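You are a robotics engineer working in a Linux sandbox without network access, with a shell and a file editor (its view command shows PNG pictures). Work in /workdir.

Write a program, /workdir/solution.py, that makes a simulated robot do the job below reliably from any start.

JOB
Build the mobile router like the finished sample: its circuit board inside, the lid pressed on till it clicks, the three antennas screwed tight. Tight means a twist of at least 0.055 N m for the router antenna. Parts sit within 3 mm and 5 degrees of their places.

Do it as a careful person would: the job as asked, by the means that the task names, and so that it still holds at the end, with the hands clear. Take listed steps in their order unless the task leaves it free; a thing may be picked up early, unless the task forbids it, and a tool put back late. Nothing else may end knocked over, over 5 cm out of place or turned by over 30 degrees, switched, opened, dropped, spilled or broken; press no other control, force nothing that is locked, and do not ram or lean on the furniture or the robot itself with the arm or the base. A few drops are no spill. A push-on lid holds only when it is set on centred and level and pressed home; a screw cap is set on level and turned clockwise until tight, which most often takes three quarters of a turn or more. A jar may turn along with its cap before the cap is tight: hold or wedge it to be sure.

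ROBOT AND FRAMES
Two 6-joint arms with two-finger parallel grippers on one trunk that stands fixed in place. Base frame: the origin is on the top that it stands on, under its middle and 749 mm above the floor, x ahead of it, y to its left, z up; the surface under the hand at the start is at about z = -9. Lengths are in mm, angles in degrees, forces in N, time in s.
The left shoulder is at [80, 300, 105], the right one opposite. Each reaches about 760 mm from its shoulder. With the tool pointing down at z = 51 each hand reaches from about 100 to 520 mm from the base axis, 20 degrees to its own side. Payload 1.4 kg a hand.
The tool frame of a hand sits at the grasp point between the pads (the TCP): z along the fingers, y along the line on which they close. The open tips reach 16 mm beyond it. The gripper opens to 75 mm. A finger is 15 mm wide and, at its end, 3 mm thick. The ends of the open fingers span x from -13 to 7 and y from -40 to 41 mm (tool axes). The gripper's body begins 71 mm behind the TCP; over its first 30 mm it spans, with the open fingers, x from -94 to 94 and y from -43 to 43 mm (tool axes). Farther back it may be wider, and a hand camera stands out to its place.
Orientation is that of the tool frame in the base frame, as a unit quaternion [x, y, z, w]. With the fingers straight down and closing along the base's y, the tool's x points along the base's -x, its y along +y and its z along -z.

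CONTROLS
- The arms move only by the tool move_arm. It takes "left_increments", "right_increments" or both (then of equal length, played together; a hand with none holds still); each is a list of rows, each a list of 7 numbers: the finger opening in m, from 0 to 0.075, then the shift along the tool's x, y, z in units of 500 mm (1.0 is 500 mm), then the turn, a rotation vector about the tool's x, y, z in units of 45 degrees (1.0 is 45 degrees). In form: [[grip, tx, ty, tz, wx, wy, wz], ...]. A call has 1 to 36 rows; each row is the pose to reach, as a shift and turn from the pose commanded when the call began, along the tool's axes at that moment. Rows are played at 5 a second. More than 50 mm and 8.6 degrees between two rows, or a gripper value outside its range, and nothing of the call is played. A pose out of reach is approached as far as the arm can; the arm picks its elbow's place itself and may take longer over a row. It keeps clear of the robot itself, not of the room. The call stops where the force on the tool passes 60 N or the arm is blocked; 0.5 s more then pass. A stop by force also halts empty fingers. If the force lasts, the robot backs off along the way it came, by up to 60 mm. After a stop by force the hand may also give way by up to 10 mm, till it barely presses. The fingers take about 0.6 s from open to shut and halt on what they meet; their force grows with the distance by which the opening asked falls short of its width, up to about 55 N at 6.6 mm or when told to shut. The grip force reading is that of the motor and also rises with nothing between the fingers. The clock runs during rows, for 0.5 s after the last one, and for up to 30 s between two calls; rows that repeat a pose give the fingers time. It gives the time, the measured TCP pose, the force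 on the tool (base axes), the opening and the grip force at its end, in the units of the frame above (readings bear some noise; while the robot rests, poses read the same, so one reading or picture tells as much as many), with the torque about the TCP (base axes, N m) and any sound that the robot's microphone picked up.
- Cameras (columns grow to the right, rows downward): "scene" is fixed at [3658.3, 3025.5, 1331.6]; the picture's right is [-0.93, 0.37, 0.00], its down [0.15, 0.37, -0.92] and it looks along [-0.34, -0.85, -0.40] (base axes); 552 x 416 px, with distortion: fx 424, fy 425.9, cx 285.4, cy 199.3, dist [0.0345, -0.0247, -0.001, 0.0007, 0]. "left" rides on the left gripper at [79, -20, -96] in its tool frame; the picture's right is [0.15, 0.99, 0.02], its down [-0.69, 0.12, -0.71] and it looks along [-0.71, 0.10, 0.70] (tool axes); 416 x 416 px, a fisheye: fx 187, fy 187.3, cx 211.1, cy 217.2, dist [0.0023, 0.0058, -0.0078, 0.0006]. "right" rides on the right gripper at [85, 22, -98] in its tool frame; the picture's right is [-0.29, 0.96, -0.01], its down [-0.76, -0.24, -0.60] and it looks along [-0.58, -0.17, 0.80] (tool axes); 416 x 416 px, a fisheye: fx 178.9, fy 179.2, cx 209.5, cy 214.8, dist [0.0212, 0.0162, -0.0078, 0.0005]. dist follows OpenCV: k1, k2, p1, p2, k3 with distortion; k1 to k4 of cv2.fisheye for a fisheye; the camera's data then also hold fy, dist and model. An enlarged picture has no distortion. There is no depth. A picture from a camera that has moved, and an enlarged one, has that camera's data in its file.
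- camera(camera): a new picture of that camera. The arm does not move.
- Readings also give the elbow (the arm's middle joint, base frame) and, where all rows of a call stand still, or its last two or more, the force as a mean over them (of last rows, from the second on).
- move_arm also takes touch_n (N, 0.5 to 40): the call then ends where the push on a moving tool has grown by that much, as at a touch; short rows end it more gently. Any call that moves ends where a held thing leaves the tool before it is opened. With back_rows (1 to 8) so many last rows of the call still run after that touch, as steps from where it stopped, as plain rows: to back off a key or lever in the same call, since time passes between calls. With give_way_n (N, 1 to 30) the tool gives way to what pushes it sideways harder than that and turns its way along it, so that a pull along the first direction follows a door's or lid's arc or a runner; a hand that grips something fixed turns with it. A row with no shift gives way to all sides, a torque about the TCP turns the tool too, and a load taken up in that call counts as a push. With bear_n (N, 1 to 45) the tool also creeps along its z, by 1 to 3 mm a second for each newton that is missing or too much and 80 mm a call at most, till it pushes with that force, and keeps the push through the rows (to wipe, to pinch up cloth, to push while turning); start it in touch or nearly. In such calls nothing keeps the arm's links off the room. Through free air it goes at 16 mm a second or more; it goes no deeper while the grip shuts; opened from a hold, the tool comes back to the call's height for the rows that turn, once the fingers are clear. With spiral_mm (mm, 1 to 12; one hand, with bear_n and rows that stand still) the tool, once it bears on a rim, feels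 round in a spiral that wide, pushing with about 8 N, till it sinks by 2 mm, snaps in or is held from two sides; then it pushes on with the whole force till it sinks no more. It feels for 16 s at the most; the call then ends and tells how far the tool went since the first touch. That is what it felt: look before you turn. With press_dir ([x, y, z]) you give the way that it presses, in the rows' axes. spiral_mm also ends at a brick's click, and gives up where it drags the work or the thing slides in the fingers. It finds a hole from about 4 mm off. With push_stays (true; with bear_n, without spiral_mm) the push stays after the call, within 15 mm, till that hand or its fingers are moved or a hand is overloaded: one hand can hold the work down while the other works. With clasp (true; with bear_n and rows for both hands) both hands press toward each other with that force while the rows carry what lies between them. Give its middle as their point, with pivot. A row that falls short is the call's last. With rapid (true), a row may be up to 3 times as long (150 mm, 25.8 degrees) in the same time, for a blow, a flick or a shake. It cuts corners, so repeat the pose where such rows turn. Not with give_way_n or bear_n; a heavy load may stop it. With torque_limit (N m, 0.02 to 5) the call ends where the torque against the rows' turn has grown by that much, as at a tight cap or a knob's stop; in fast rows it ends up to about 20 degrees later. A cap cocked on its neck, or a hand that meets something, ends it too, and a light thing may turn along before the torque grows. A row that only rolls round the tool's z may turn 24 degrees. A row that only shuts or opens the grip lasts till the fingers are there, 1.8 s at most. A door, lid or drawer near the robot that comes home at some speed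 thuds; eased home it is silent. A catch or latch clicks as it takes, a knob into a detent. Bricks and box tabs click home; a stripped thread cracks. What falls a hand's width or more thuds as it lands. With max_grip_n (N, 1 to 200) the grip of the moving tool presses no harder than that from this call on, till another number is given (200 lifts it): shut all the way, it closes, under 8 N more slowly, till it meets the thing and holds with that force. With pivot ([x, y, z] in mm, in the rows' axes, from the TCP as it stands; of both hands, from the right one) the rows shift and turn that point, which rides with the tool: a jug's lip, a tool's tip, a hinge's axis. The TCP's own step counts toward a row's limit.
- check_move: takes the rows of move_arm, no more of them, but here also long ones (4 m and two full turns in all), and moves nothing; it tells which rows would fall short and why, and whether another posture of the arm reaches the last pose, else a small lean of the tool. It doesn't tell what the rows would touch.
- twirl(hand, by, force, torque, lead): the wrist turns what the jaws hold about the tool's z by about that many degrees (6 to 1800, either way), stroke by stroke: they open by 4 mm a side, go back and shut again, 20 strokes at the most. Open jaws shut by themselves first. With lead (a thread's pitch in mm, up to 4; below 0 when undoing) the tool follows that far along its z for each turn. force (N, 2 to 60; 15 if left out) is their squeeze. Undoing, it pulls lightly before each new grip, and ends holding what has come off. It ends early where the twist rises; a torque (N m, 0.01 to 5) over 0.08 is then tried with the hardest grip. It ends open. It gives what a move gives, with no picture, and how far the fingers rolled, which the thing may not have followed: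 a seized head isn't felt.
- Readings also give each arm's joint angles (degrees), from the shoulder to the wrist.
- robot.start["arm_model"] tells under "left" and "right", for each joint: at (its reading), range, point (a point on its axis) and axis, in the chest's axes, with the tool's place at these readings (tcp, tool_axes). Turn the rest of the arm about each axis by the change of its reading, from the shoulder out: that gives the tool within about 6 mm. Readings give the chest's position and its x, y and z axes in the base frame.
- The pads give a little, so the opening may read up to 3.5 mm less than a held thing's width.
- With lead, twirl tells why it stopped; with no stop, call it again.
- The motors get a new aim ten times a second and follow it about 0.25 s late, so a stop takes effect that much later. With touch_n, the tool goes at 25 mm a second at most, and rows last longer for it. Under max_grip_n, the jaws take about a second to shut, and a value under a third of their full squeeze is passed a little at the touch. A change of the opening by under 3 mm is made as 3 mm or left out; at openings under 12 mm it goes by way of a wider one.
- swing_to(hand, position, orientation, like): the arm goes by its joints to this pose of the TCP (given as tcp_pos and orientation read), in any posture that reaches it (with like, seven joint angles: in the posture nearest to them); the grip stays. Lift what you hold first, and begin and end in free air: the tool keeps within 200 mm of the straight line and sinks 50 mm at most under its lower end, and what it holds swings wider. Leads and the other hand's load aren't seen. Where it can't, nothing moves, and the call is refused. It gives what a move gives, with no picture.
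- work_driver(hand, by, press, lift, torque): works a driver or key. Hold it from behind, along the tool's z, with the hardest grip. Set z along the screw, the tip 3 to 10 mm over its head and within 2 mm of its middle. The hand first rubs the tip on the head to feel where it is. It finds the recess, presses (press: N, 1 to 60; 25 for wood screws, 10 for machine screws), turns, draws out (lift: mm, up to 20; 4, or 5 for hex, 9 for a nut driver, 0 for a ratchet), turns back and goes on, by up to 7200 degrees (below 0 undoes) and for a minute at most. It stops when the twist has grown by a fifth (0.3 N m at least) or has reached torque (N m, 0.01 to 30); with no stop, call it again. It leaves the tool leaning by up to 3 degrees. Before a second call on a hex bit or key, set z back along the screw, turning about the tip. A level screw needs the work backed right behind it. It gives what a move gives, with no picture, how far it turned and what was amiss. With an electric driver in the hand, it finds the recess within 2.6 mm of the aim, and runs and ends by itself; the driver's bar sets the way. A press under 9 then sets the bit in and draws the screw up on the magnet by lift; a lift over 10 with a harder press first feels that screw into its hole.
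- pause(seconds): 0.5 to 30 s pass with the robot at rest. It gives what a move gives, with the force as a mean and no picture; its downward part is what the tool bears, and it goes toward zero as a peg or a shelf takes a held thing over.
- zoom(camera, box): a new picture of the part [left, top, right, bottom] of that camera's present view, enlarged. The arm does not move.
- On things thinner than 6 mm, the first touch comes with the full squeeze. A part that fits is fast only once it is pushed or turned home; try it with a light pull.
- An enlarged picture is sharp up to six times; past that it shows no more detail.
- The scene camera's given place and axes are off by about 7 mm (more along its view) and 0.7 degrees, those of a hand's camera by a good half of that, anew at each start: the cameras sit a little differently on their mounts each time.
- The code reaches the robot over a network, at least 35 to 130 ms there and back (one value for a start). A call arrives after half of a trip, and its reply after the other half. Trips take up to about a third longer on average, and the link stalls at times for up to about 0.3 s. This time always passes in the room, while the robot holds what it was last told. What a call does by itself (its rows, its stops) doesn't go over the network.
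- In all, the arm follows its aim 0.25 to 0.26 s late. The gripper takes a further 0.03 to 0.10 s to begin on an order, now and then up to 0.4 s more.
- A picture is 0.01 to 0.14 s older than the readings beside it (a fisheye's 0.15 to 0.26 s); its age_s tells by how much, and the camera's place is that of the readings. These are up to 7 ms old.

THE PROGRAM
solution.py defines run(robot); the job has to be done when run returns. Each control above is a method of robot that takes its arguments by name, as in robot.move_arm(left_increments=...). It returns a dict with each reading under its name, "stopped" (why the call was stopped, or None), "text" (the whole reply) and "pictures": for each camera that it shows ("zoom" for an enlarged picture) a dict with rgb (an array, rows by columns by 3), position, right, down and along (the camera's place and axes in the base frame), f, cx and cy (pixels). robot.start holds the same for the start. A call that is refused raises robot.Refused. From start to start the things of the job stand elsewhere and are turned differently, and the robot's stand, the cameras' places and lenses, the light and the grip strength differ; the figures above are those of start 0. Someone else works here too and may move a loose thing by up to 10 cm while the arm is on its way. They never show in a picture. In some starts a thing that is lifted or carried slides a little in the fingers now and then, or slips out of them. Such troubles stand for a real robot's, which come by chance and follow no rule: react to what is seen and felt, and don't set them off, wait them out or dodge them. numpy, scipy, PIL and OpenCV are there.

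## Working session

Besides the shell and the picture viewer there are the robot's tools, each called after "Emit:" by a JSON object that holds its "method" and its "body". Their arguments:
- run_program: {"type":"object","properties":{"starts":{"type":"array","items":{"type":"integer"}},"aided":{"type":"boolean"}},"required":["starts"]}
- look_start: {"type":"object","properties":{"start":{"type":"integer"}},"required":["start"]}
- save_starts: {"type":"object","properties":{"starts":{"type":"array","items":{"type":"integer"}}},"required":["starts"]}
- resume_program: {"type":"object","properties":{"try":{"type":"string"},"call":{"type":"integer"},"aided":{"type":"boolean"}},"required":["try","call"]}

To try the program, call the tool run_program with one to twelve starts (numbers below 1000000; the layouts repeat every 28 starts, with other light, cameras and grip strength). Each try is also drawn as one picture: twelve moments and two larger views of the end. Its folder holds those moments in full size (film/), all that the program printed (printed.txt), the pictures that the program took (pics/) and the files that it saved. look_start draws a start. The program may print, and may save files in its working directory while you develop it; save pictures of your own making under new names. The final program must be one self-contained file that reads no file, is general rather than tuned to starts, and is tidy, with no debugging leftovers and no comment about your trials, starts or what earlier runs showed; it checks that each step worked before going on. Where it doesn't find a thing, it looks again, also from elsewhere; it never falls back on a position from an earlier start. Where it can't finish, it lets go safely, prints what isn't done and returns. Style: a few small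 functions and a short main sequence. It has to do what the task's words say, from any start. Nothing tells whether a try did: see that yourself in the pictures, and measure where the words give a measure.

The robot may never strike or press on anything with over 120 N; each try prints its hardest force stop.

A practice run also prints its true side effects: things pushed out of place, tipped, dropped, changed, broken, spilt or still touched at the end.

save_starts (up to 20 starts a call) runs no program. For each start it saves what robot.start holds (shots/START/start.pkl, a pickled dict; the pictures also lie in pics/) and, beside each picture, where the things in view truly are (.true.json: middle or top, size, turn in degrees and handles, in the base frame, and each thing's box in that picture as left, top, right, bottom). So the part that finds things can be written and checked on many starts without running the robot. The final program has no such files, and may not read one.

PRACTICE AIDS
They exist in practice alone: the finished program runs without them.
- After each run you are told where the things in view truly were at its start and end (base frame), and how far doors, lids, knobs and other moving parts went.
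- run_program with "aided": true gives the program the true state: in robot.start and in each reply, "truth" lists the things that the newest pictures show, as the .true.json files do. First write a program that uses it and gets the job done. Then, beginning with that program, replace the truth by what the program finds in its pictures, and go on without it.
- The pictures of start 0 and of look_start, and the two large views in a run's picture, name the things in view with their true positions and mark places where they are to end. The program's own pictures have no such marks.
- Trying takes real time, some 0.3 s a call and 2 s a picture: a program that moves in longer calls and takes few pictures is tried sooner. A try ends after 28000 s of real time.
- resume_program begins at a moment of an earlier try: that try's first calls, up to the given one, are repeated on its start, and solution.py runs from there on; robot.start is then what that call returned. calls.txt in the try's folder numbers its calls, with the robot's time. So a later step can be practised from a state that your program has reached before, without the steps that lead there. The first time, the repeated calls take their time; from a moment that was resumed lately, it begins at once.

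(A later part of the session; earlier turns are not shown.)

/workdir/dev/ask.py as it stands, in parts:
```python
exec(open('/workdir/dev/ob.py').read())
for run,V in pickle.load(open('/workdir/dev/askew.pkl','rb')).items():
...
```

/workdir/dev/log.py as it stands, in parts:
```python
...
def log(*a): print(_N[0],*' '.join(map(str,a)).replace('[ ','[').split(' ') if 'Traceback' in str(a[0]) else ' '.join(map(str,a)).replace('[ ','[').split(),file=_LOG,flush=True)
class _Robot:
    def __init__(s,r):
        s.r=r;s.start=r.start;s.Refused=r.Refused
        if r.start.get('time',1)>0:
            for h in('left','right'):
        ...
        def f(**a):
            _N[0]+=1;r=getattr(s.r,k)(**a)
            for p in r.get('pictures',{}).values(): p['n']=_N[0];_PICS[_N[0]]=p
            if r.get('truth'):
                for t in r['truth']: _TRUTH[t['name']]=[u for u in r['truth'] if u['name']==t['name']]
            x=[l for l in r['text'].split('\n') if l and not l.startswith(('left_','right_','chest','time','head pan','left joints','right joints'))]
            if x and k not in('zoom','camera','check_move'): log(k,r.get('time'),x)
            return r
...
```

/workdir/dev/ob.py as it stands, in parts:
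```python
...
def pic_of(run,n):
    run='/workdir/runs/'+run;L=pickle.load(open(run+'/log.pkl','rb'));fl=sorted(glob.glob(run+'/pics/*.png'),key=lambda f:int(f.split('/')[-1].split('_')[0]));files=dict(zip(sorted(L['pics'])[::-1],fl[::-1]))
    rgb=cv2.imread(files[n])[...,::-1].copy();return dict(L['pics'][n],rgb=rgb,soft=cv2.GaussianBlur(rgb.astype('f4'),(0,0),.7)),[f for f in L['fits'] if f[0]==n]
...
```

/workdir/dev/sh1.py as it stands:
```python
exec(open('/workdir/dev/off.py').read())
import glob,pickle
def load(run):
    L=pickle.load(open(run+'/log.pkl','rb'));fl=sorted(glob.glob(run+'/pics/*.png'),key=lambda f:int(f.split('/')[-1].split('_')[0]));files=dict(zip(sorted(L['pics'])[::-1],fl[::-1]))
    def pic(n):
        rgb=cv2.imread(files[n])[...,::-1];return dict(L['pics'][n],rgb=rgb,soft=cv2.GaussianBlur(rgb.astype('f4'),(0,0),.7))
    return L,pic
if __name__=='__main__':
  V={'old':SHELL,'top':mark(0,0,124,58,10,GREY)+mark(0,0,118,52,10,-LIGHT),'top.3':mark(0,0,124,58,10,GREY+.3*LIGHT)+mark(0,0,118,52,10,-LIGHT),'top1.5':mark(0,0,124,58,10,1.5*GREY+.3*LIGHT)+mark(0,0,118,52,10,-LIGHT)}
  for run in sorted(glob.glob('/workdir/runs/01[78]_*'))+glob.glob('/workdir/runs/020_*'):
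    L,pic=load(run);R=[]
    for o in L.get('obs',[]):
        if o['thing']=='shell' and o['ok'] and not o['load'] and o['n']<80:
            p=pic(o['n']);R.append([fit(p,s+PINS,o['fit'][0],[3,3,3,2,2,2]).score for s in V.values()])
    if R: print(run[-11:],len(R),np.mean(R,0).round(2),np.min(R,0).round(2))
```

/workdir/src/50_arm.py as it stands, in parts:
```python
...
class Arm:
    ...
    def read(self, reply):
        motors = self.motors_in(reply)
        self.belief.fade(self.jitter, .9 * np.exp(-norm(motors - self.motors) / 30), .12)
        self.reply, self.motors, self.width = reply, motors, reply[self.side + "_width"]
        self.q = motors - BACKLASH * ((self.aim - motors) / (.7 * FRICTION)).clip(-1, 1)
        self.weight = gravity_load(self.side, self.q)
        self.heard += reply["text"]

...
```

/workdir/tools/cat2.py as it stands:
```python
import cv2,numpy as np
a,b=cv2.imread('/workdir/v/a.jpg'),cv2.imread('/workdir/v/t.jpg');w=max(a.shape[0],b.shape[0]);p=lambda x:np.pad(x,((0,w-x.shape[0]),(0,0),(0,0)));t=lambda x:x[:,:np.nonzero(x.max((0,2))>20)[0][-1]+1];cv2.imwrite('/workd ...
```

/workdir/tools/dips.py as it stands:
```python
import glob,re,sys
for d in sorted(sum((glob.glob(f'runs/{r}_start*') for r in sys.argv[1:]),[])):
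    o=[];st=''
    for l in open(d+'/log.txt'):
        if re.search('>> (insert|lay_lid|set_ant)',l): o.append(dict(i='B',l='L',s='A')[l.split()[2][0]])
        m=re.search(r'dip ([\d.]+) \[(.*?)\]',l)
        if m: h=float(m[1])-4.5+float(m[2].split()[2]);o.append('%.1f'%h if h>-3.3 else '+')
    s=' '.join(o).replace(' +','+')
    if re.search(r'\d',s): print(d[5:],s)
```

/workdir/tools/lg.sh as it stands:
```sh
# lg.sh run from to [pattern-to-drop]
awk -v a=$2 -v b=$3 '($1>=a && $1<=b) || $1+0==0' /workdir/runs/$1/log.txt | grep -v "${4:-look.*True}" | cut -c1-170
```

Emit:
{"method": "run_program", "body": {"starts": [9,18,19,20,27,2,4]}}

```text
start 9: the program ran to its end; ended at 1194 s after 1271 calls; force stops 0; side effects: none; picture: runs/035_start9/film.png
truly, at the start (base frame, mm): router bottom shell middle [299.0, -229.0, 10.0], turned 173.0 degrees; router lid middle [252.0, -50.0, 0.0], turned 86.0 degrees
truly, at the end (base frame, mm): router bottom shell middle [248.0, -22.0, 10.0], turned -12.0 degrees; router lid middle [248.0, -22.0, 12.0], turned -12.0 degrees; router antenna middle [211.0, 0.0, 61.0], turned 177.0 degrees; router antenna middle [290.0, -18.0, 61.0], turned -58.0 degrees; router antenna middle [251.0, -9.0, 61.0], turned 103.0 degrees; antenna holder middle [91.0, 0.0, 3.0], turned -91.0 degrees
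insert_board: the board is not where it was
insert_board: the shell is not where it was
insert_board: the shell is not where it was
set_antenna: dropped antenna
The router is built.

start 18: the program ran to its end; ended at 1238 s after 1055 calls; force stops 0; side effects: none; picture: runs/035_start18/film.png
truly, at the start (base frame, mm): router bottom shell middle [208.0, -13.0, 19.0], turned 7.0 degrees; router circuit board middle [315.0, -181.0, 7.0], turned -122.0 degrees; router lid middle [173.0, -173.0, 8.0], turned -32.0 degrees; router antenna middle [271.0, 255.0, 46.0], turned -159.0 degrees; router antenna middle [277.0, 207.0, 46.0], turned -48.0 degrees; router antenna middle [284.0, 160.0, 46.0], turned -26.0 degrees; antenna holder middle [277.0, 207.0, 11.0], turned -83.0 degrees
truly, at the end (base frame, mm): router bottom shell middle [205.0, 4.0, 19.0], turned -37.0 degrees; router lid middle [205.0, 4.0, 21.0], turned -37.0 degrees; router antenna middle [250.0, -11.0, 75.0], turned 14.0 degrees; router antenna middle [214.0, 16.0, 75.0], turned -11.0 degrees; router antenna middle [178.0, 43.0, 75.0], turned 128.0 degrees; antenna holder middle [278.0, 208.0, 11.0], turned -83.0 degrees
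set_antenna: dropped antenna
The router is built.

start 19: the program ran to its end; ended at 1156 s after 911 calls; force stops 0; side effects: none; picture: runs/035_start19/film.png
truly, at the start (base frame, mm): router bottom shell middle [300.0, -209.0, 15.0], turned -7.0 degrees; router lid middle [363.0, 88.0, 4.0], turned -63.0 degrees; antenna holder middle [198.0, 124.0, 7.0], turned -35.0 degrees
truly, at the end (base frame, mm): router bottom shell middle [257.0, -61.0, 15.0], turned 23.0 degrees; router lid middle [257.0, -61.0, 17.0], turned 23.0 degrees; antenna holder middle [199.0, 124.0, 7.0], turned -34.0 degrees
insert_board: the board is not where it was
set_antenna: dropped antenna
set_antenna: the fallen antenna is nowhere to be seen
set_antenna: the fallen antenna is nowhere to be seen
set_antenna: the fallen antenna is nowhere to be seen
set_antenna: the fallen antenna is nowhere to be seen
set_antenna: the fallen antenna is nowhere to be seen
set_antenna: the fallen antenna is nowhere to be seen
set_antenna: the fallen antenna is nowhere to be seen
Not done: set_antenna, tighten, set_antenna, tighten, set_antenna, tighten

start 20: the program ran to its end; ended at 1123 s after 1016 calls; force stops 0; side effects: none; picture: runs/035_start20/film.png
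truly, at the start (base frame, mm): router bottom shell middle [287.0, -5.0, 16.0], turned 161.0 degrees; router circuit board middle [299.0, -169.0, 5.0], turned -61.0 degrees; router lid middle [114.0, -15.0, 6.0], turned -116.0 degrees; router antenna middle [232.0, 175.0, 41.0], turned 52.0 degrees; router antenna middle [234.0, 131.0, 41.0], turned -122.0 degrees; router antenna middle [236.0, 87.0, 41.0], turned -157.0 degrees; antenna holder middle [234.0, 131.0, 9.0], turned -88.0 degrees
truly, at the end (base frame, mm): router bottom shell middle [183.0, 9.0, 16.0], turned 147.0 degrees; router lid middle [183.0, 9.0, 18.0], turned 147.0 degrees; router antenna middle [210.0, -25.0, 67.0], turned 24.0 degrees; router antenna middle [176.0, -2.0, 67.0], turned 134.0 degrees; router antenna middle [141.0, 20.0, 67.0], turned 115.0 degrees; antenna holder middle [235.0, 129.0, 9.0], turned -89.0 degrees
set_antenna: dropped antenna
The router is built.

start 27: the program ran to its end; ended at 1139 s after 1078 calls; force stops 0; side effects: none; picture: runs/035_start27/film.png
truly, at the start (base frame, mm): router bottom shell middle [315.0, 13.0, 13.0], turned -71.0 degrees; router circuit board middle [384.0, -240.0, 2.0], turned 80.0 degrees; router lid middle [250.0, -127.0, 2.0], turned 34.0 degrees; antenna holder middle [109.0, 58.0, 5.0], turned -53.0 degrees
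truly, at the end (base frame, mm): router bottom shell middle [288.0, 41.0, 13.0], turned 163.0 degrees; router lid middle [288.0, 41.0, 14.0], turned 163.0 degrees; router antenna middle [284.0, 28.0, 64.0], turned 121.0 degrees; router antenna middle [244.0, 40.0, 64.0], turned -6.0 degrees; router antenna middle [324.0, 16.0, 64.0], turned 30.0 degrees; antenna holder middle [110.0, 57.0, 5.0], turned -53.0 degrees
set_antenna: dropped antenna
The router is built.

start 2: the program ran to its end; ended at 405 s after 350 calls; force stops 0; side effects: none; picture: runs/035_start2/film.png
truly, at the start (base frame, mm): router bottom shell middle [200.0, -226.0, 19.0], turned 110.0 degrees; router circuit board middle [333.0, -19.0, 8.0], turned 96.0 degrees; router lid middle [384.0, -216.0, 8.0], turned -159.0 degrees
truly, at the end (base frame, mm): router bottom shell middle [147.0, 27.0, 19.0], turned 80.0 degrees; router circuit board middle [147.0, 27.0, 14.0], turned 80.0 degrees; router lid middle [147.0, 27.0, 21.0], turned 79.0 degrees; router antenna middle [228.0, 145.0, 46.0], turned -165.0 degrees; router antenna middle [234.0, 99.0, 46.0], turned 18.0 degrees; router antenna middle [202.0, 56.0, 6.0], turned 10.0 degrees; antenna holder middle [234.0, 99.0, 11.0], turned -82.0 degrees
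lay_lid_on: the lid is not where it was
set_antenna: dropped antenna
set_antenna: no hand can get at the fallen antenna
set_antenna: no hand can get at the fallen antenna
set_antenna: no hand can get at the fallen antenna
set_antenna: no hand can get at the fallen antenna
set_antenna: no hand can get at the fallen antenna
set_antenna: no hand can get at the fallen antenna
set_antenna: no hand can get at the fallen antenna
Not done: set_antenna, tighten, set_antenna, tighten, set_antenna, tighten

start 4: the program ran to its end; ended at 1158 s after 935 calls; force stops 0; side effects: none; picture: runs/035_start4/film.png
truly, at the start (base frame, mm): router bottom shell middle [215.0, -62.0, 11.0], turned -148.0 degrees; router circuit board middle [419.0, 71.0, 0.0], turned -16.0 degrees; router lid middle [392.0, -306.0, 1.0], turned -129.0 degrees; router antenna middle [175.0, 68.0, 37.0], turned -176.0 degrees; antenna holder middle [146.0, 102.0, 4.0], turned -49.0 degrees
truly, at the end (base frame, mm): router bottom shell middle [199.0, -44.0, 11.0], turned 3.0 degrees; router lid middle [199.0, -44.0, 13.0], turned 3.0 degrees; router antenna middle [156.0, -32.0, 63.0], turned 36.0 degrees; router antenna middle [198.0, -30.0, 63.0], turned -169.0 degrees; router antenna middle [240.0, -28.0, 63.0], turned -54.0 degrees; antenna holder middle [148.0, 100.0, 4.0], turned -49.0 degrees
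set_antenna: dropped antenna
The router is built.
```

```bash
cd /workdir && python3 tools/dips.py 035; for s in 9 18 19 20 27 2 4; do echo $s $(grep 'chaos' runs/035_start$s/log.txt | cut -d' ' -f1,6-) $(awk '/>> stands_at/{f=1} /measure/&&f{printf "%s ",$3;f=0} />> pick_up_stray/{printf "stray "}' runs/035_start$s/log.txt | cut -c1-60); done; sh tools/lg.sh 035_start9 60 330 | grep -v aligned | grep -B3 'TROUBLE the shell' | cut -c1-70; n=$(grep chaos runs/035_start19/log.txt | cut -d' ' -f1); python3 - <<E
import pickle,os
L=pickle.load(open('runs/035_start19/log.pkl','rb'));N=[n for n,p in L['pics'].items() if n>$n and p.get('model')=='fisheye'];os.system(f'python3 tools/show.py 035_start19 4 1 {N[0]} {N[2]} {N[3]}; cp v/t.jpg v/a.jpg')
L=pickle.load(open('runs/035_start2/log.pkl','rb'));n=[o['n'] for o in L['obs'] if o['thing']=='shell'][-1];os.system(f'python3 tools/show.py 035_start2 4 1 {n}r; python3 tools/cat2.py')
E
```

```text
9 504 [97. 45. 5.] 0.65
18 333 [192. 21. 60.] 0.00 0.04 0.04 0.03 stray
19 242 [248. -9. 50.] 0.06 0.02 0.04 0.01
20 377 [234. 86. 12.] 0.73
27 365 [126. 23. 25.] 0.89
2 256 [156. 69. 40.] 0.00 0.00 0.04 0.07 stray stray stray stray stray stray stra
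4 261 [196. 19. 44.] 0.09 0.01 0.00 0.00 stray
144 measure 0.91 [0.3 -0. -0.1 0.1 0.2 -0.5]
146 look l shell False 0.42/86 [351 -144 85] d [0. 0. 0.]
147 look l shell False 0.49/117 [351 -144 85] d [0. 0. 0.]
147 TROUBLE the shell is not where it was
--
184 measure 0.92 [0. -0.1 -0.1 -0.5 -0.3 0.3]
186 look l shell False 0.52/175 [347 -144 85] d [0. 0. 0.]
187 look l shell False 0.44/149 [347 -144 85] d [0. 0. 0.]
187 TROUBLE the shell is not where it was
```

View /workdir/v/t.jpg

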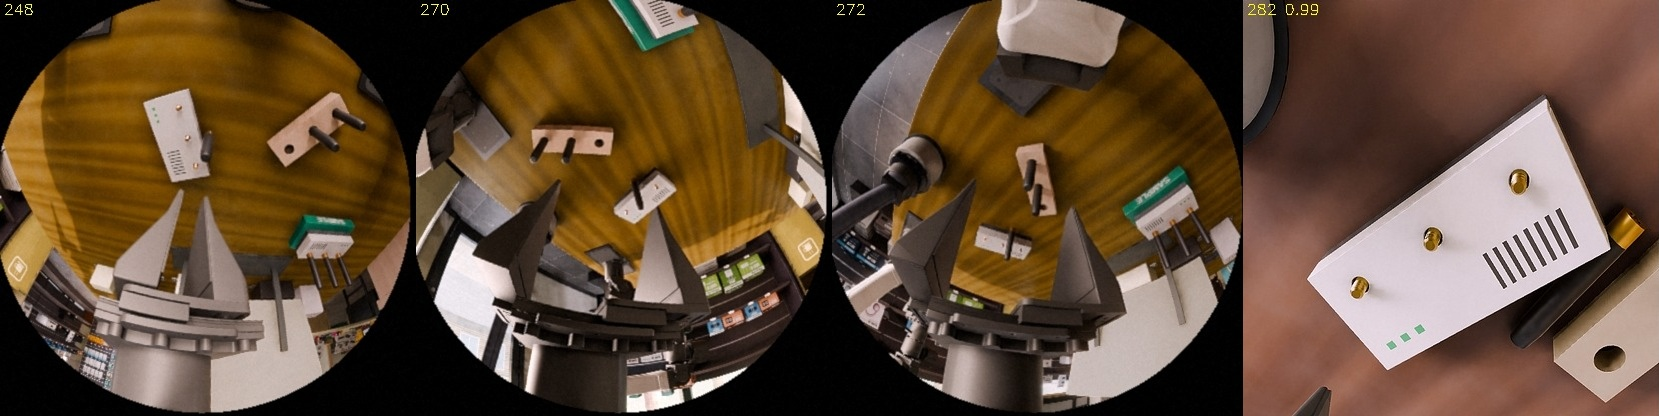

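```bash
cd /workdir && cat > /tmp/h10.py <<'E'
exec(open('/workdir/dev/ob.py').read())
ims=[];C=[]
for d in sorted(glob.glob('/workdir/runs/03[45]_start*')):
    run=d.split('/')[-1]
    if run in('034_start19','034_start18','034_start20'): continue
    L=pickle.load(open(d+'/log.pkl','rb'));O=[o for o in L['obs'] if o['thing']=='shell' and .45<o['fit'][1]<.64 and o['fit'][2]>70]
    if O: C.append((run,min(O,key=lambda o:o['fit'][1])['n']));print(run,len(O),end='; ')
for run,n in C[:5]:
    p,F=pic_of(run,n);f=max(F,key=lambda f:f[3]);im=p['rgb'][...,::-1].copy()
    for q,g in zip(f[1],f[2]): cv2.circle(im,tuple(np.round(q*8).astype(int)),4,(255,0,255) if g else (255,255,0),-1,cv2.LINE_AA,3)
    cv2.putText(im,f'{run} {n} {f[3]:.2f}',(3,14),0,.5,(0,255,255),1);ims.append(im)
cv2.imwrite('/workdir/v/t.jpg',np.concatenate(ims,1))
E
python3 /tmp/h10.py
```

```text
034_start24 1; 034_start3 2; 035_start18 26; 035_start19 1; 035_start2 5; 035_start20 4; 035_start27 14; 035_start4 14; 035_start9 13; 
```

View /workdir/v/t.jpg

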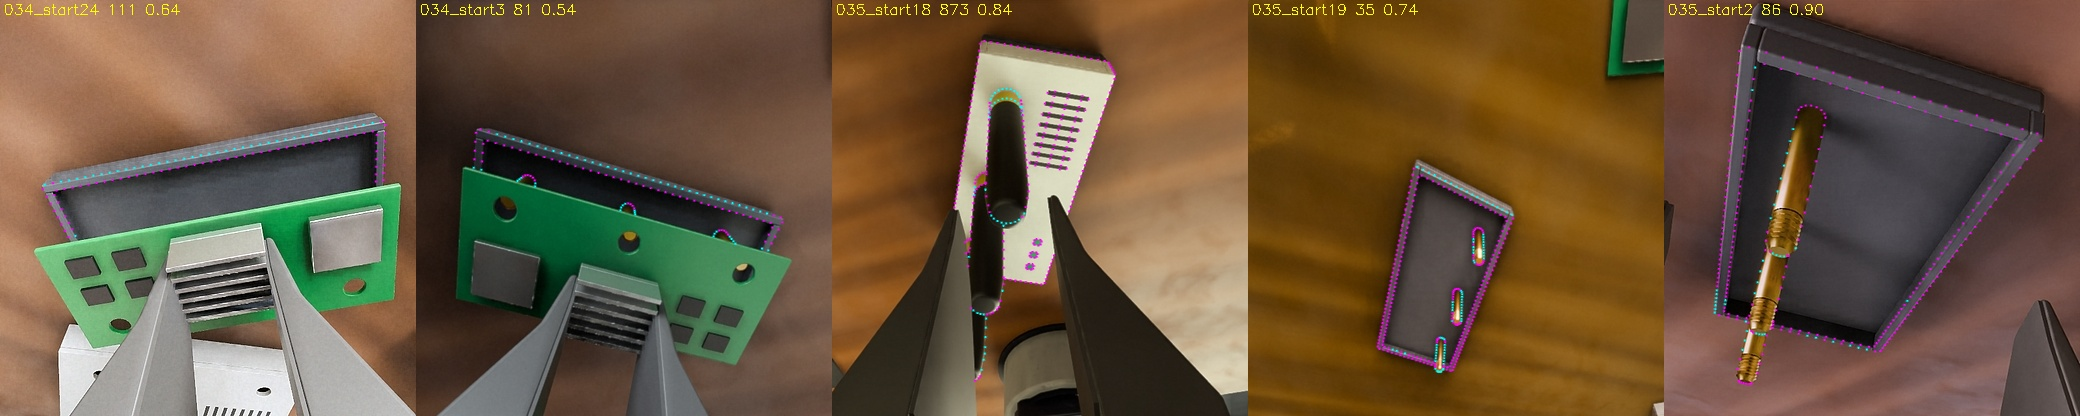

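```bash
cd /workdir && ls src dev tools && wc -l src/*.py && cat tools/mk.sh
```

```text
dev:
an7.py
an8.py
ask.py
askew.pkl
base0.py
cal1.py
cal2.pkl
cal2.py
cal3.py
cal4.py
chaos.py
cm.py
cm2.py
det0.pkl
det1.pkl
det1.py
det2.py
e1.py
e10.py
e11.py
e12.py
e13.py
e14.py
e15.py
e16.py
e17.py
e2.py
e3.py
e33.py
e35.py
e4.py
e5.py
e6.py
e7.py
e8.py
e9.py
fing.pkl
fing.py
fing2.py
fit1.py
fit2.py
fits.pkl
fits2.pkl
lay.pkl
lay.py
log.py
models0.py
mos.py
ob.py
off.py
par.py
sg.py
sh1.py
sim.py
t.py
vis0.py

src:
10_geometry.py
20_shapes.py
30_fitting.py
40_belief.py
50_arm.py
60_bench.py
70_moving.py
80_handling.py
90_job.py
92_antennas.py
95_main.py

tools:
cat2.py
crop.py
dips.py
ed.py
lg.sh
mk.sh
mont.py
ov.py
plot.py
show.py
sim.sh
sum.py
  140 src/10_geometry.py
  121 src/20_shapes.py
  159 src/30_fitting.py
   57 src/40_belief.py
  186 src/50_arm.py
  206 src/60_bench.py
  135 src/70_moving.py
  187 src/80_handling.py
  138 src/90_job.py
  135 src/92_antennas.py
  100 src/95_main.py
 1564 total
cd /workdir; cat src/*.py $@ dev/log.py > solution.py; python3 -m py_compile solution.py
```

```bash
cd /workdir && cat src/10_geometry.py src/20_shapes.py src/30_fitting.py
```

```text
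"""Builds the mobile router: board into the shell, lid pressed on, three antennas screwed tight.

Parts are found by fitting outline models to the hand cameras' pictures. The same fits calibrate
the arms, whose readings are off by several degrees. Lengths are in mm, angles in degrees.
"""
import copy
import functools
import itertools
from collections import namedtuple

import cv2
import numpy as np
from numpy.linalg import inv, norm, solve
from scipy.linalg import block_diag
from scipy.spatial import ConvexHull
from scipy.spatial.transform import Rotation


class Trouble(Exception):
    """A step did not work."""


# ---------------------------------------------------------------- poses (4 x 4 matrices)

def pose(rotation=np.eye(3), position=(0, 0, 0)):
    matrix = np.eye(4)
    matrix[:3, :3], matrix[:3, 3] = rotation, position
    return matrix


def shift(x=0., y=0., z=0.):
    return pose(position=(x, y, z))


def turn(axis, angle):
    i, j = {"x": (1, 2), "y": (2, 0), "z": (0, 1)}[axis]
    matrix, cos, sin = np.eye(4), np.cos(np.radians(angle)), np.sin(np.radians(angle))
    matrix[i, i], matrix[i, j], matrix[j, i], matrix[j, j] = cos, -sin, sin, cos
    return matrix


def from_twist(vector):
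    return pose(cv2.Rodrigues(np.radians(np.array(vector[3:], float)))[0], vector[:3])


def twist(matrix):
    """Shift and rotation vector of a pose."""
    return np.r_[matrix[:3, 3], Rotation.from_matrix(matrix[:3, :3]).as_rotvec(degrees=True)]


def apply(matrix, points):
    return np.asarray(points, float) @ matrix[:3, :3].T + matrix[:3, 3]


def unit(vectors):
    return vectors / (norm(vectors, axis=-1, keepdims=True) + 1e-12)


def heading(vector):
    return np.degrees(np.arctan2(vector[1], vector[0]))


def tilt(matrix):
    return np.degrees(np.arccos(np.clip(matrix[2, 2], -1, 1)))


def flat(x, y, z, yaw):
    return shift(x, y, z) @ turn("z", yaw)


def rigid(matrix):
    """A pose without the scale that it may carry."""
    return pose(unit(matrix[:3, :3]), matrix[:3, 3])


def derivative(function, x, indices=None):
    """Numerical Jacobian; columns other than indices stay zero."""
    base, steps = function(x), np.eye(len(x)) * 1e-3
    columns = np.zeros((len(base), len(x)))
    for i in range(len(x)) if indices is None else indices:
        columns[:, i] = (function(x + steps[i]) - base) / 1e-3
    return columns


DOWN = turn("y", 180)


# ---------------------------------------------------------------- arm kinematics
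# Joints: swing, shoulder, elbow, wrist pitch, wrist lean, roll.

SHOULDER = {"left": np.array([60., 300, 105]), "right": np.array([60., -300, 105])}
JOINT_MIN = np.array([-140, -50, 22, -85, -85, -114])
JOINT_MAX = np.array([140, 110, 165, 86, 85, 114])
FRICTION = np.array([.54, 1.02, .94, .65, .68, .6])  # how far a moving joint trails its command
BIAS = np.array([0, -.16, -.12, -.07, 0, 0])
BACKLASH = np.array([.18, .07, .03, .08, .1, .06])
STIFFNESS = np.array([1.45, 1.45, 1.45, .17, .17, .17])  # N m a degree
IDLE_TWIST = .09  # N m that a freely rolling wrist seems to meet
ROW_UNITS = np.array([500, 500, 500, 45, 45, 45])
TIPS = shift(z=16)


def links(side, q):
    """The poses of the upper arm, the forearm's end, the wrist and the tool."""
    upper = pose(position=SHOULDER[side]) @ turn("z", q[0]) @ shift(20) @ turn("y", q[1])
    fore = upper @ shift(z=264) @ turn("y", q[2]) @ shift(-60, 0, 245)
    wrist = fore @ turn("y", q[3]) @ shift(z=74)
    return upper, fore, wrist, wrist @ turn("x", q[4]) @ turn("z", q[5]) @ shift(44, 0, 166.2)


def forward(side, q):
    return links(side, q)[-1]


def inverse(side, tool):
    wrist = apply(tool, [-44, 0, -166.2]) - SHOULDER[side]
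    swing = heading(wrist)
    r = DOWN @ turn("z", -swing) @ tool
    pitch, roll = 180 + heading((r[2, 2], r[0, 2])), heading((r[1, 1], r[1, 0]))
    out, _, up = apply(turn("z", -swing), wrist) - apply(turn("y", pitch), [0, 0, 74]) - [20, 0, 0]
    span, upper, fore = np.hypot(out, up), 264, np.hypot(60, 245)
    cosines = [(span**2 + upper**2 - fore**2) / (2 * upper * span),
               (span**2 - upper**2 - fore**2) / (2 * upper * fore)]
    rise, bend = np.degrees(np.arccos(np.clip(cosines, -1, 1)))
    shoulder, elbow = heading((up, out)) - rise, bend + heading((245, 60))
    return np.array([swing, shoulder, elbow, pitch - shoulder - elbow, -np.degrees(np.arcsin(r[1, 2])), roll])


def friction(start, end):
    return FRICTION * ((end - start) / .15).clip(-1, 1)


def gravity_load(side, q):
    """Rough torque (N m) that the arm's own weight puts on each joint."""
    upper, fore, wrist = np.radians(np.cumsum(q[1:4]))
    hand = apply(turn("z", -q[0]) @ shift(*-SHOULDER[side]) @ forward(side, q), [-30, 0, -120])
    elbow, forearm = 264 * np.sin(upper), 245 * np.sin(fore) - 60 * np.cos(fore)
    beyond = 1.2 * (hand[0] - 20 - elbow - forearm)
    moments = [0, beyond + 2.2 * forearm + 3.4 * elbow, beyond + 2.2 * forearm, beyond, -1.2 * hand[1] * np.cos(wrist), 0]
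    return 9.81e-3 * np.array(moments)


# ---------------------------------------------------------------- outline models

class Shape:
    """Points on a solid's edges, and its convex pieces, which hide what lies behind them."""

    def __init__(self, edges=(), hulls=()):
        self.edges = np.reshape(edges, (-1, 5, 3))  # point, direction, two face normals, colour key
        self.hulls = list(hulls)

    def __add__(self, other):
        return Shape(np.r_[self.edges, other.edges], self.hulls + other.hulls)

    def moved(self, matrix):
        edges = self.edges.copy()
        edges[:, 0], edges[:, 1:4] = apply(matrix, edges[:, 0]), unit(edges[:, 1:4] @ matrix[:3, :3].T)
        hulls = [planes @ inv(matrix) for planes in self.hulls]
        return Shape(edges, [planes / norm(planes[:, :3], axis=1, keepdims=True) for planes in hulls])


def joined(shapes):
    return sum(shapes, Shape())


def rectangle(x, y, length, width, z):
    return np.array([[x + a * length / 2, y + b * width / 2, z] for a, b in ((-1, -1), (1, -1), (1, 1), (-1, 1))])


def loft(rings, key, hole=False, solid=True, gap=3.):
    """The solid (or the hole) between stacked polygons, with an edge point every gap mm."""
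    rings = np.array(rings, float)
    following = np.roll(rings, -1, 1)
    sides = unit(np.cross(following[:-1] - rings[:-1], rings[1:] - rings[:-1])) * (-1 if hole else 1)
    top = np.broadcast_to([0., 0, 1], rings[:1].shape)
    faces = np.r_[-top, sides, top]
    segments = [(rings[i, j], following[i, j], faces[i, j], faces[i + 1, j]) for i, j in np.ndindex(rings.shape[:2])]
    segments += [(rings[i, j], rings[i + 1, j], sides[i, j - 1], sides[i, j]) for i, j in np.ndindex(sides.shape[:2])
                 if rings[i + 1, j, 2] - rings[i, j, 2] > gap]
    edges = []
    for a, b, first, second in segments:
        count = max(1, int(norm(b - a) / gap))
        edges += [(a + (b - a) * (k + .5) / count, unit(b - a), first, second, key) for k in range(count)]
    if hole or not solid:
        return Shape(edges)
    return Shape(edges, [np.unique(ConvexHull(rings.reshape(-1, 3)).equations.round(4), axis=0)])


def box(x, y, length, width, low, high, key, **options):
    return loft([rectangle(x, y, length, width, z) for z in (low, high)], key, **options)


def mark(x, y, length, width, z, key, **options):
    return box(x, y, length, width, z, z + .01, key, solid=False, **options)


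def rod(x, y, profile, key, corners=16, **options):
    angles = np.arange(corners) * 2 * np.pi / corners
    rings = [np.c_[x + radius * np.cos(angles), y + radius * np.sin(angles), [z] * corners] for radius, z in profile]
    return loft(rings, key, **options)


# Colour keys: weights on log RGB that come out higher inside an edge than outside it.
LIGHT, GREEN, GREY = np.array([.2, .35, .45]), np.array([-1., 1, 0]), np.array([-1, .3, .7])
BRASS, WOOD, BLACK = np.array([.8, .5, -1]), np.array([.3, .4, .3]), np.array([-1.2, 0, .7])

STUDS = [(-42, 14), (0, 14), (42, 14)]
SOCKETS = [(-45, 0), (0, 0), (45, 0)]
SHELL = mark(0, 0, 124, 58, 12, GREY + .3 * LIGHT) + mark(0, 0, 118.2, 52, 12, -LIGHT)
PINS = joined(rod(x, y, [(3, 6), (3, 37.2), (2, 39)], BRASS) for x, y in STUDS)
BOARD = joined([box(0, 0, 112, 46, 0, 1.8, GREEN), box(0, -8, 28, 22, 1.8, 17, .5 * LIGHT - .7 * GREEN),
                box(-39, -8, 22, 20, 1.8, 5.5, -GREEN)]
               + [rod(x, y, [(4, 0), (4, 1.8)], GREEN, 12, hole=True) for x, y in STUDS]
               + [box(x, y, 9, 7, 1.8, 3.3, (.2, -1, 0)) for x in (28.6, 43.6) for y in (-2.5, -14.5)])
LID = joined([box(0, 0, 124, 58, 0, 18, LIGHT)]
             + [rod(x, y, [(4, 14.2), (4, 18)], LIGHT, 12, hole=True) for x, y in STUDS]
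             + [mark(15 + 5 * i, -12, 2, 18, 18, -LIGHT, gap=6) for i in range(8)]
             + [mark(x, -18, 4, 4, 18, (-1, .3, 0), gap=2) for x in (-50, -41, -32)])
HOLDER = box(0, 0, 130, 40, 0, 24, WOOD)
ANTENNA = joined([rod(0, 0, [(6.97, 0), (6.97, 11)], BRASS, 24),
                  rod(0, 0, [(6.97, 11), (6.97, 70.6), (5.5, 81), (4.7, 82)], BLACK, 24, gap=5)])
SIGN = joined([box(0, 0, 322, 112, 0, 5, GREY, gap=8),
               box(0, 0, 434, 3, -153, 153, LIGHT, gap=16).moved(shift(0, 5, 231) @ turn("x", 12))]
              + [rod(x, -6, [(6, 5), (6, 231)], BLACK - LIGHT, 4, gap=8) for x in (-121, 121)])


def space(x, y, z, gap=999):
    """A box to keep clear of, given by its extent along each axis."""
    return box(np.mean(x), np.mean(y), np.ptp(x), np.ptp(y), *z, LIGHT, gap=gap)


SIGN_SPACE = joined([space((-165, 165), (-60, 60), (0, 6)), space((-230, 230), (-36, 60), (0, 400)),
                     space((-480, 480), (60, 400), (0, 160))])
FIXTURES = joined([rod(0, 0, [(50, -10), (50, 45)], LIGHT), space((-18, 18), (-18, 18), (45, 700))]
                  + [space((24, 96), (y - 100, y + 100), (-10, 20)) for y in (-300, 300)]
                  + [rod(60, y, [(45, 20), (45, 150)], LIGHT, gap=999) for y in (-300, 300)])


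def finger(sign):
    sections = (-40, 7, -53, 2.5, 19.6), (-11.5, 7, -28.8, .75, 7.7), (0, 6.8, -18.5, 0, 5.7), (16, 6.9, -4, -.1, 2.9)
    shape = loft([rectangle((front + back) / 2, sign * (inner + outer) / 2, front - back, outer - inner, z)
                  for z, front, back, inner, outer in sections], (-1, 0, .9), gap=1.5)
    return Shape(shape.edges[shape.edges[:, 0, 2] > -39.9], shape.hulls)


FINGERS = {sign: finger(sign) for sign in (-1, 1)}


def fingers(opening):
    return joined(shape.moved(shift(y=sign * opening / 2)) for sign, shape in FINGERS.items())


def antennas(places, z):
    return joined(ANTENNA.moved(shift(x, y, z)) for x, y in places)


LYING = shift(-41, 0, 7) @ turn("y", 90)  # an antenna that has fallen over
PALM = box(-55, 0, 80, 120, -140, -62, LIGHT)
BOARD_SEAT, LID_SEAT, ANTENNA_SEAT, SOCKET_SEAT, STUD_TOP = 6, 12, 30, 4, 39
PLINTH = Shape(hulls=space((-73, 73), (-46, 38), (-25, 0)).hulls)
SAMPLE = LID.moved(shift(z=LID_SEAT)) + antennas(STUDS, ANTENNA_SEAT) + PLINTH


# ---------------------------------------------------------------- fitting outlines to pictures

Fit = namedtuple("Fit", "pose score points covariance")


def project(picture, points):
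    """Pixels of points given in the camera's frame."""
    focal, centre = np.array([picture["f"], picture.get("fy", picture["f"])]), (picture["cx"], picture["cy"])
    if picture.get("model") != "fisheye":
        return centre + focal * points[..., :2] / points[..., 2:].clip(1)
    radius = norm(points[..., :2], axis=-1, keepdims=True) + 1e-9
    angle = np.arctan2(radius, points[..., 2:]).clip(0, 1.4)
    return centre + focal * points[..., :2] / radius * angle * np.polyval([*picture["dist"][::-1], 1], angle**2)


def in_frame(picture, pixels):
    if picture.get("model") == "fisheye":
        return norm(pixels - 207.5, axis=-1) < 200
    return (abs(pixels - 207.5) < 203).all(-1)


def sample(image, pixels):
    pixels = pixels.astype("f4")
    return cv2.remap(image, pixels[..., 0], pixels[..., 1], cv2.INTER_LINEAR, borderMode=cv2.BORDER_REPLICATE)


def blank_out(picture, shape):
    """Takes a shape, given in the camera's frame, out of a picture."""
    outline = cv2.convexHull(project(picture, shape.edges[:, 0]).clip(-2000, 2000).astype("i4"))
    covered = cv2.fillConvexPoly(np.zeros(picture["soft"].shape[:2], "u1"), outline, 1)
    picture["soft"][cv2.dilate(covered, np.ones((3, 3))) > 0] = np.nan


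def hidden(points, eye, hulls):
    result = np.zeros(len(points), bool)
    for planes in hulls:
        rate = (eye - points) @ planes[:, :3].T + 1e-9
        crossing = -(points @ planes[:, :3].T + planes[:, 3] + .25) / rate
        result |= np.where(rate < 0, crossing, 0).max(1).clip(0) < np.where(rate > 0, crossing, 1).min(1)
    return result


class Outline:
    """What one picture should show of a shape at a given pose in the camera's frame."""

    def __init__(self, picture, shape, at, blockers=()):
        self.picture, self.at = picture, at
        eye, edges = inv(at)[:3, 3], shape.edges
        facing = np.einsum("nij,nj->ni", edges[:, 2:4], eye - edges[:, 0])
        edges = edges[facing.prod(1) < 0]
        points = apply(at, edges[:, 0])
        covered = hidden(edges[:, 0], eye, shape.hulls) | hidden(points, np.zeros(3), blockers)
        self.edges = edges[in_frame(picture, project(picture, points)) & ~covered]
        self.share = len(self.edges) / max(len(edges), 1)
        self.pixels = project(picture, apply(at, self.edges[:, 0]))
        self.along = unit(self.flow(self.edges[:, 1]))
        self.outward = self.along[:, ::-1] * [1, -1]
        self.outward *= np.sign((self.flow(self.edges[:, 2] + self.edges[:, 3]) * self.outward).sum(1))[:, None]
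        motions = [*np.eye(3), *(np.cross(np.radians(axis), self.edges[:, 0]) for axis in np.eye(3))]
        self.jacobian = np.stack([(self.flow(motion) * self.outward).sum(1) for motion in motions], 1)

    def flow(self, motion):
        return (project(self.picture, apply(self.at, self.edges[:, 0] + .01 * motion)) - self.pixels) * 100

    def profiles(self, reach):
        """Keyed contrast and plain sharpness across each edge point, out to reach pixels either way."""
        line = self.pixels[:, None] + np.arange(-reach - 2, reach + 3)[:, None] * self.outward[:, None]
        colour = np.mean([sample(self.picture["soft"], line + k * self.along[:, None]) for k in (-1, 0, 1)], 0)
        keyed = (np.log(colour + 12) * self.edges[:, None, 4]).sum(2)
        return np.nan_to_num([keyed[:, :-4] - keyed[:, 4:], norm(colour[:, 1:-3] - colour[:, 3:-1], axis=2)])

    def offsets(self, reach):
        """How far out the picture has each edge point, and how clear it is (0 to 1)."""
        contrast, sharpness = self.profiles(reach + 1)
        before, here, after = sharpness[:, :-2], sharpness[:, 1:-1], sharpness[:, 2:]
        contrast = np.where((here >= before) & (here > after), contrast[:, 1:-1], 0).clip(0)
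        steps = np.arange(-reach, reach + 1)
        best = np.arange(len(here)), ((contrast * here)**.33 * np.exp(-.5 * (steps / reach)**2)).argmax(1)
        fraction = (before - after)[best] / ((before - 2 * here + after)[best] - 1e-9)
        return steps[best[1]] + fraction.clip(-1, 1) / 2, ((contrast[best] - .04) / .1).clip(0, 1)


def sweep(picture, shape, at, spans, blockers=()):
    """The best pose on a grid that spans so much either way in each of the six freedoms."""
    outline = Outline(picture, shape, at, blockers)
    if len(outline.edges) < 12:
        return at
    axes = [np.linspace(-span, span, 2 * int(span / step) + 1) if span >= step else [0]
            for span, step in zip(spans, (1.5, 1.5, 4, 3, 3, 2))]
    grid = np.stack(np.meshgrid(*axes), -1).reshape(-1, 6)
    every = 2 + len(outline.edges) // 200
    rates = outline.jacobian[::every].T
    reach = int((np.array(spans) @ abs(rates)).max()) + 2
    width = 2 * int(abs(outline.jacobian[:, :2]).mean() * 1.5) + 3
    contrast = outline.profiles(reach)[0][::every].clip(0, .25)
    contrast = cv2.blur(cv2.dilate(contrast, np.ones((1, width))), (width, 1))
    scores = [contrast[np.arange(len(contrast)), (part @ rates + reach + .5).astype(int)].sum(1)
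              for part in np.array_split(grid, 1 + len(grid) // 5000)]
    return at @ from_twist(grid[np.concatenate(scores).argmax()])


def fit(picture, shape, at, doubt, blockers=(), reaches=(10, 8, 6, 4, 3, 2, 2)):
    """Draws a shape onto the picture's edges; doubt is how far off it may be in each freedom."""
    start, prior = at, np.diag(1 / np.square(doubt))
    for reach in reaches:
        outline = Outline(picture, shape, at, blockers)
        if len(outline.edges) < 12:
            return Fit(start, 0., 0, inv(prior))
        (offsets, clarity), jacobian, step = outline.offsets(reach), outline.jacobian, np.zeros(6)
        pull = prior @ twist(inv(at) @ start)
        for spread in reach * np.array([.44, .44, .22, .22, .22, .22]):
            weight = clarity / (1 + ((offsets - jacobian @ step) / spread)**2)**2 / (8 * spread**2)
            information = jacobian.T @ (jacobian * weight[:, None]) + prior
            step = solve(information, jacobian.T @ (weight * offsets) + pull)
        at = at @ from_twist(step)
    matched = clarity * (abs(offsets - jacobian @ step) < np.clip(.4 * picture["f"] / norm(at[:3, 3]), 1.2, 2))
    return Fit(at, matched.mean(), matched.sum(), inv(information - .95 * prior))


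def best_fit(fits):
    return max(fits, key=lambda found: found.score)


def rocked(picture, shape, found, blockers, gain=.04):
    """A fit made anew from other tilts, if that gains enough: a narrow thing's outline may lock on tilted."""
    starts = [found.pose @ shift(z=12) @ turn("x", angle) @ shift(z=-12) for angle in (-7, 7)]
    other = best_fit(fit(picture, shape, start, (6, 6, 7, 3.5, 3.5, 4), blockers, (6, 4, 3, 2, 2)) for start in starts)
    return other if other.score > found.score + gain else found


def rectangles(views, face, table):
    """The likeliest places of a level rectangle, whose face gives length, width, height and key."""
    (length, width, height, key), cell = face, 3.
    x, y = np.mgrid[-60:750:cell, -570:570:cell]
    slopes = []
    for picture, camera in views:
        pixels = project(picture, apply(inv(camera), np.stack([x, y, np.full(x.shape, table + height)], -1)))
        keyed = cv2.GaussianBlur(np.log(sample(picture["soft"], pixels) + 12) @ np.float32(key), (0, 0), 1.1)
        seen = in_frame(picture, pixels) & (np.hypot(x - camera[0, 3], y - camera[1, 3]) < 330 + length)
        slopes.append(np.stack(np.gradient(np.where(seen, keyed, np.nan)), -1).clip(-.1, .1))
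    slope = np.nansum(slopes, 0) / np.isfinite(slopes).sum(0).clip(1 + len(views) // 4).astype("f4")
    yaws, scores = np.arange(0, 180, 930 / max(length, 124)), []
    for yaw in yaws:
        sides = []
        for quarter, (out, along) in enumerate([(length, width), (width, length)] * 2):
            axes = turn("z", yaw + 90 * quarter)[:2, :2].astype("f4")
            edge = (slope @ -axes[:, 0]).clip(-.02, .08)
            probes = [axes @ (out / 2, along * share) / cell for share in np.linspace(-.42, .42, int(along / 12))]
            sides.append(sum(np.roll(edge, -probe.round().astype(int), (0, 1)) for probe in probes) / len(probes))
        scores.append(np.mean(sides, 0) + .5 * np.min(sides, 0))
    best, places = np.max(scores, 0) * (x > 20), []
    for _ in range(3):
        peak = np.unravel_index(best.argmax(), best.shape)
        if best[peak] > .015:
            places.append(flat(x[peak], y[peak], table, yaws[np.argmax([score[peak] for score in scores])]))
        best[np.hypot(x - x[peak], y - y[peak]) < 35] = 0
    return [place @ turn("z", flip) for place in places for flip in (0, 180)]
```

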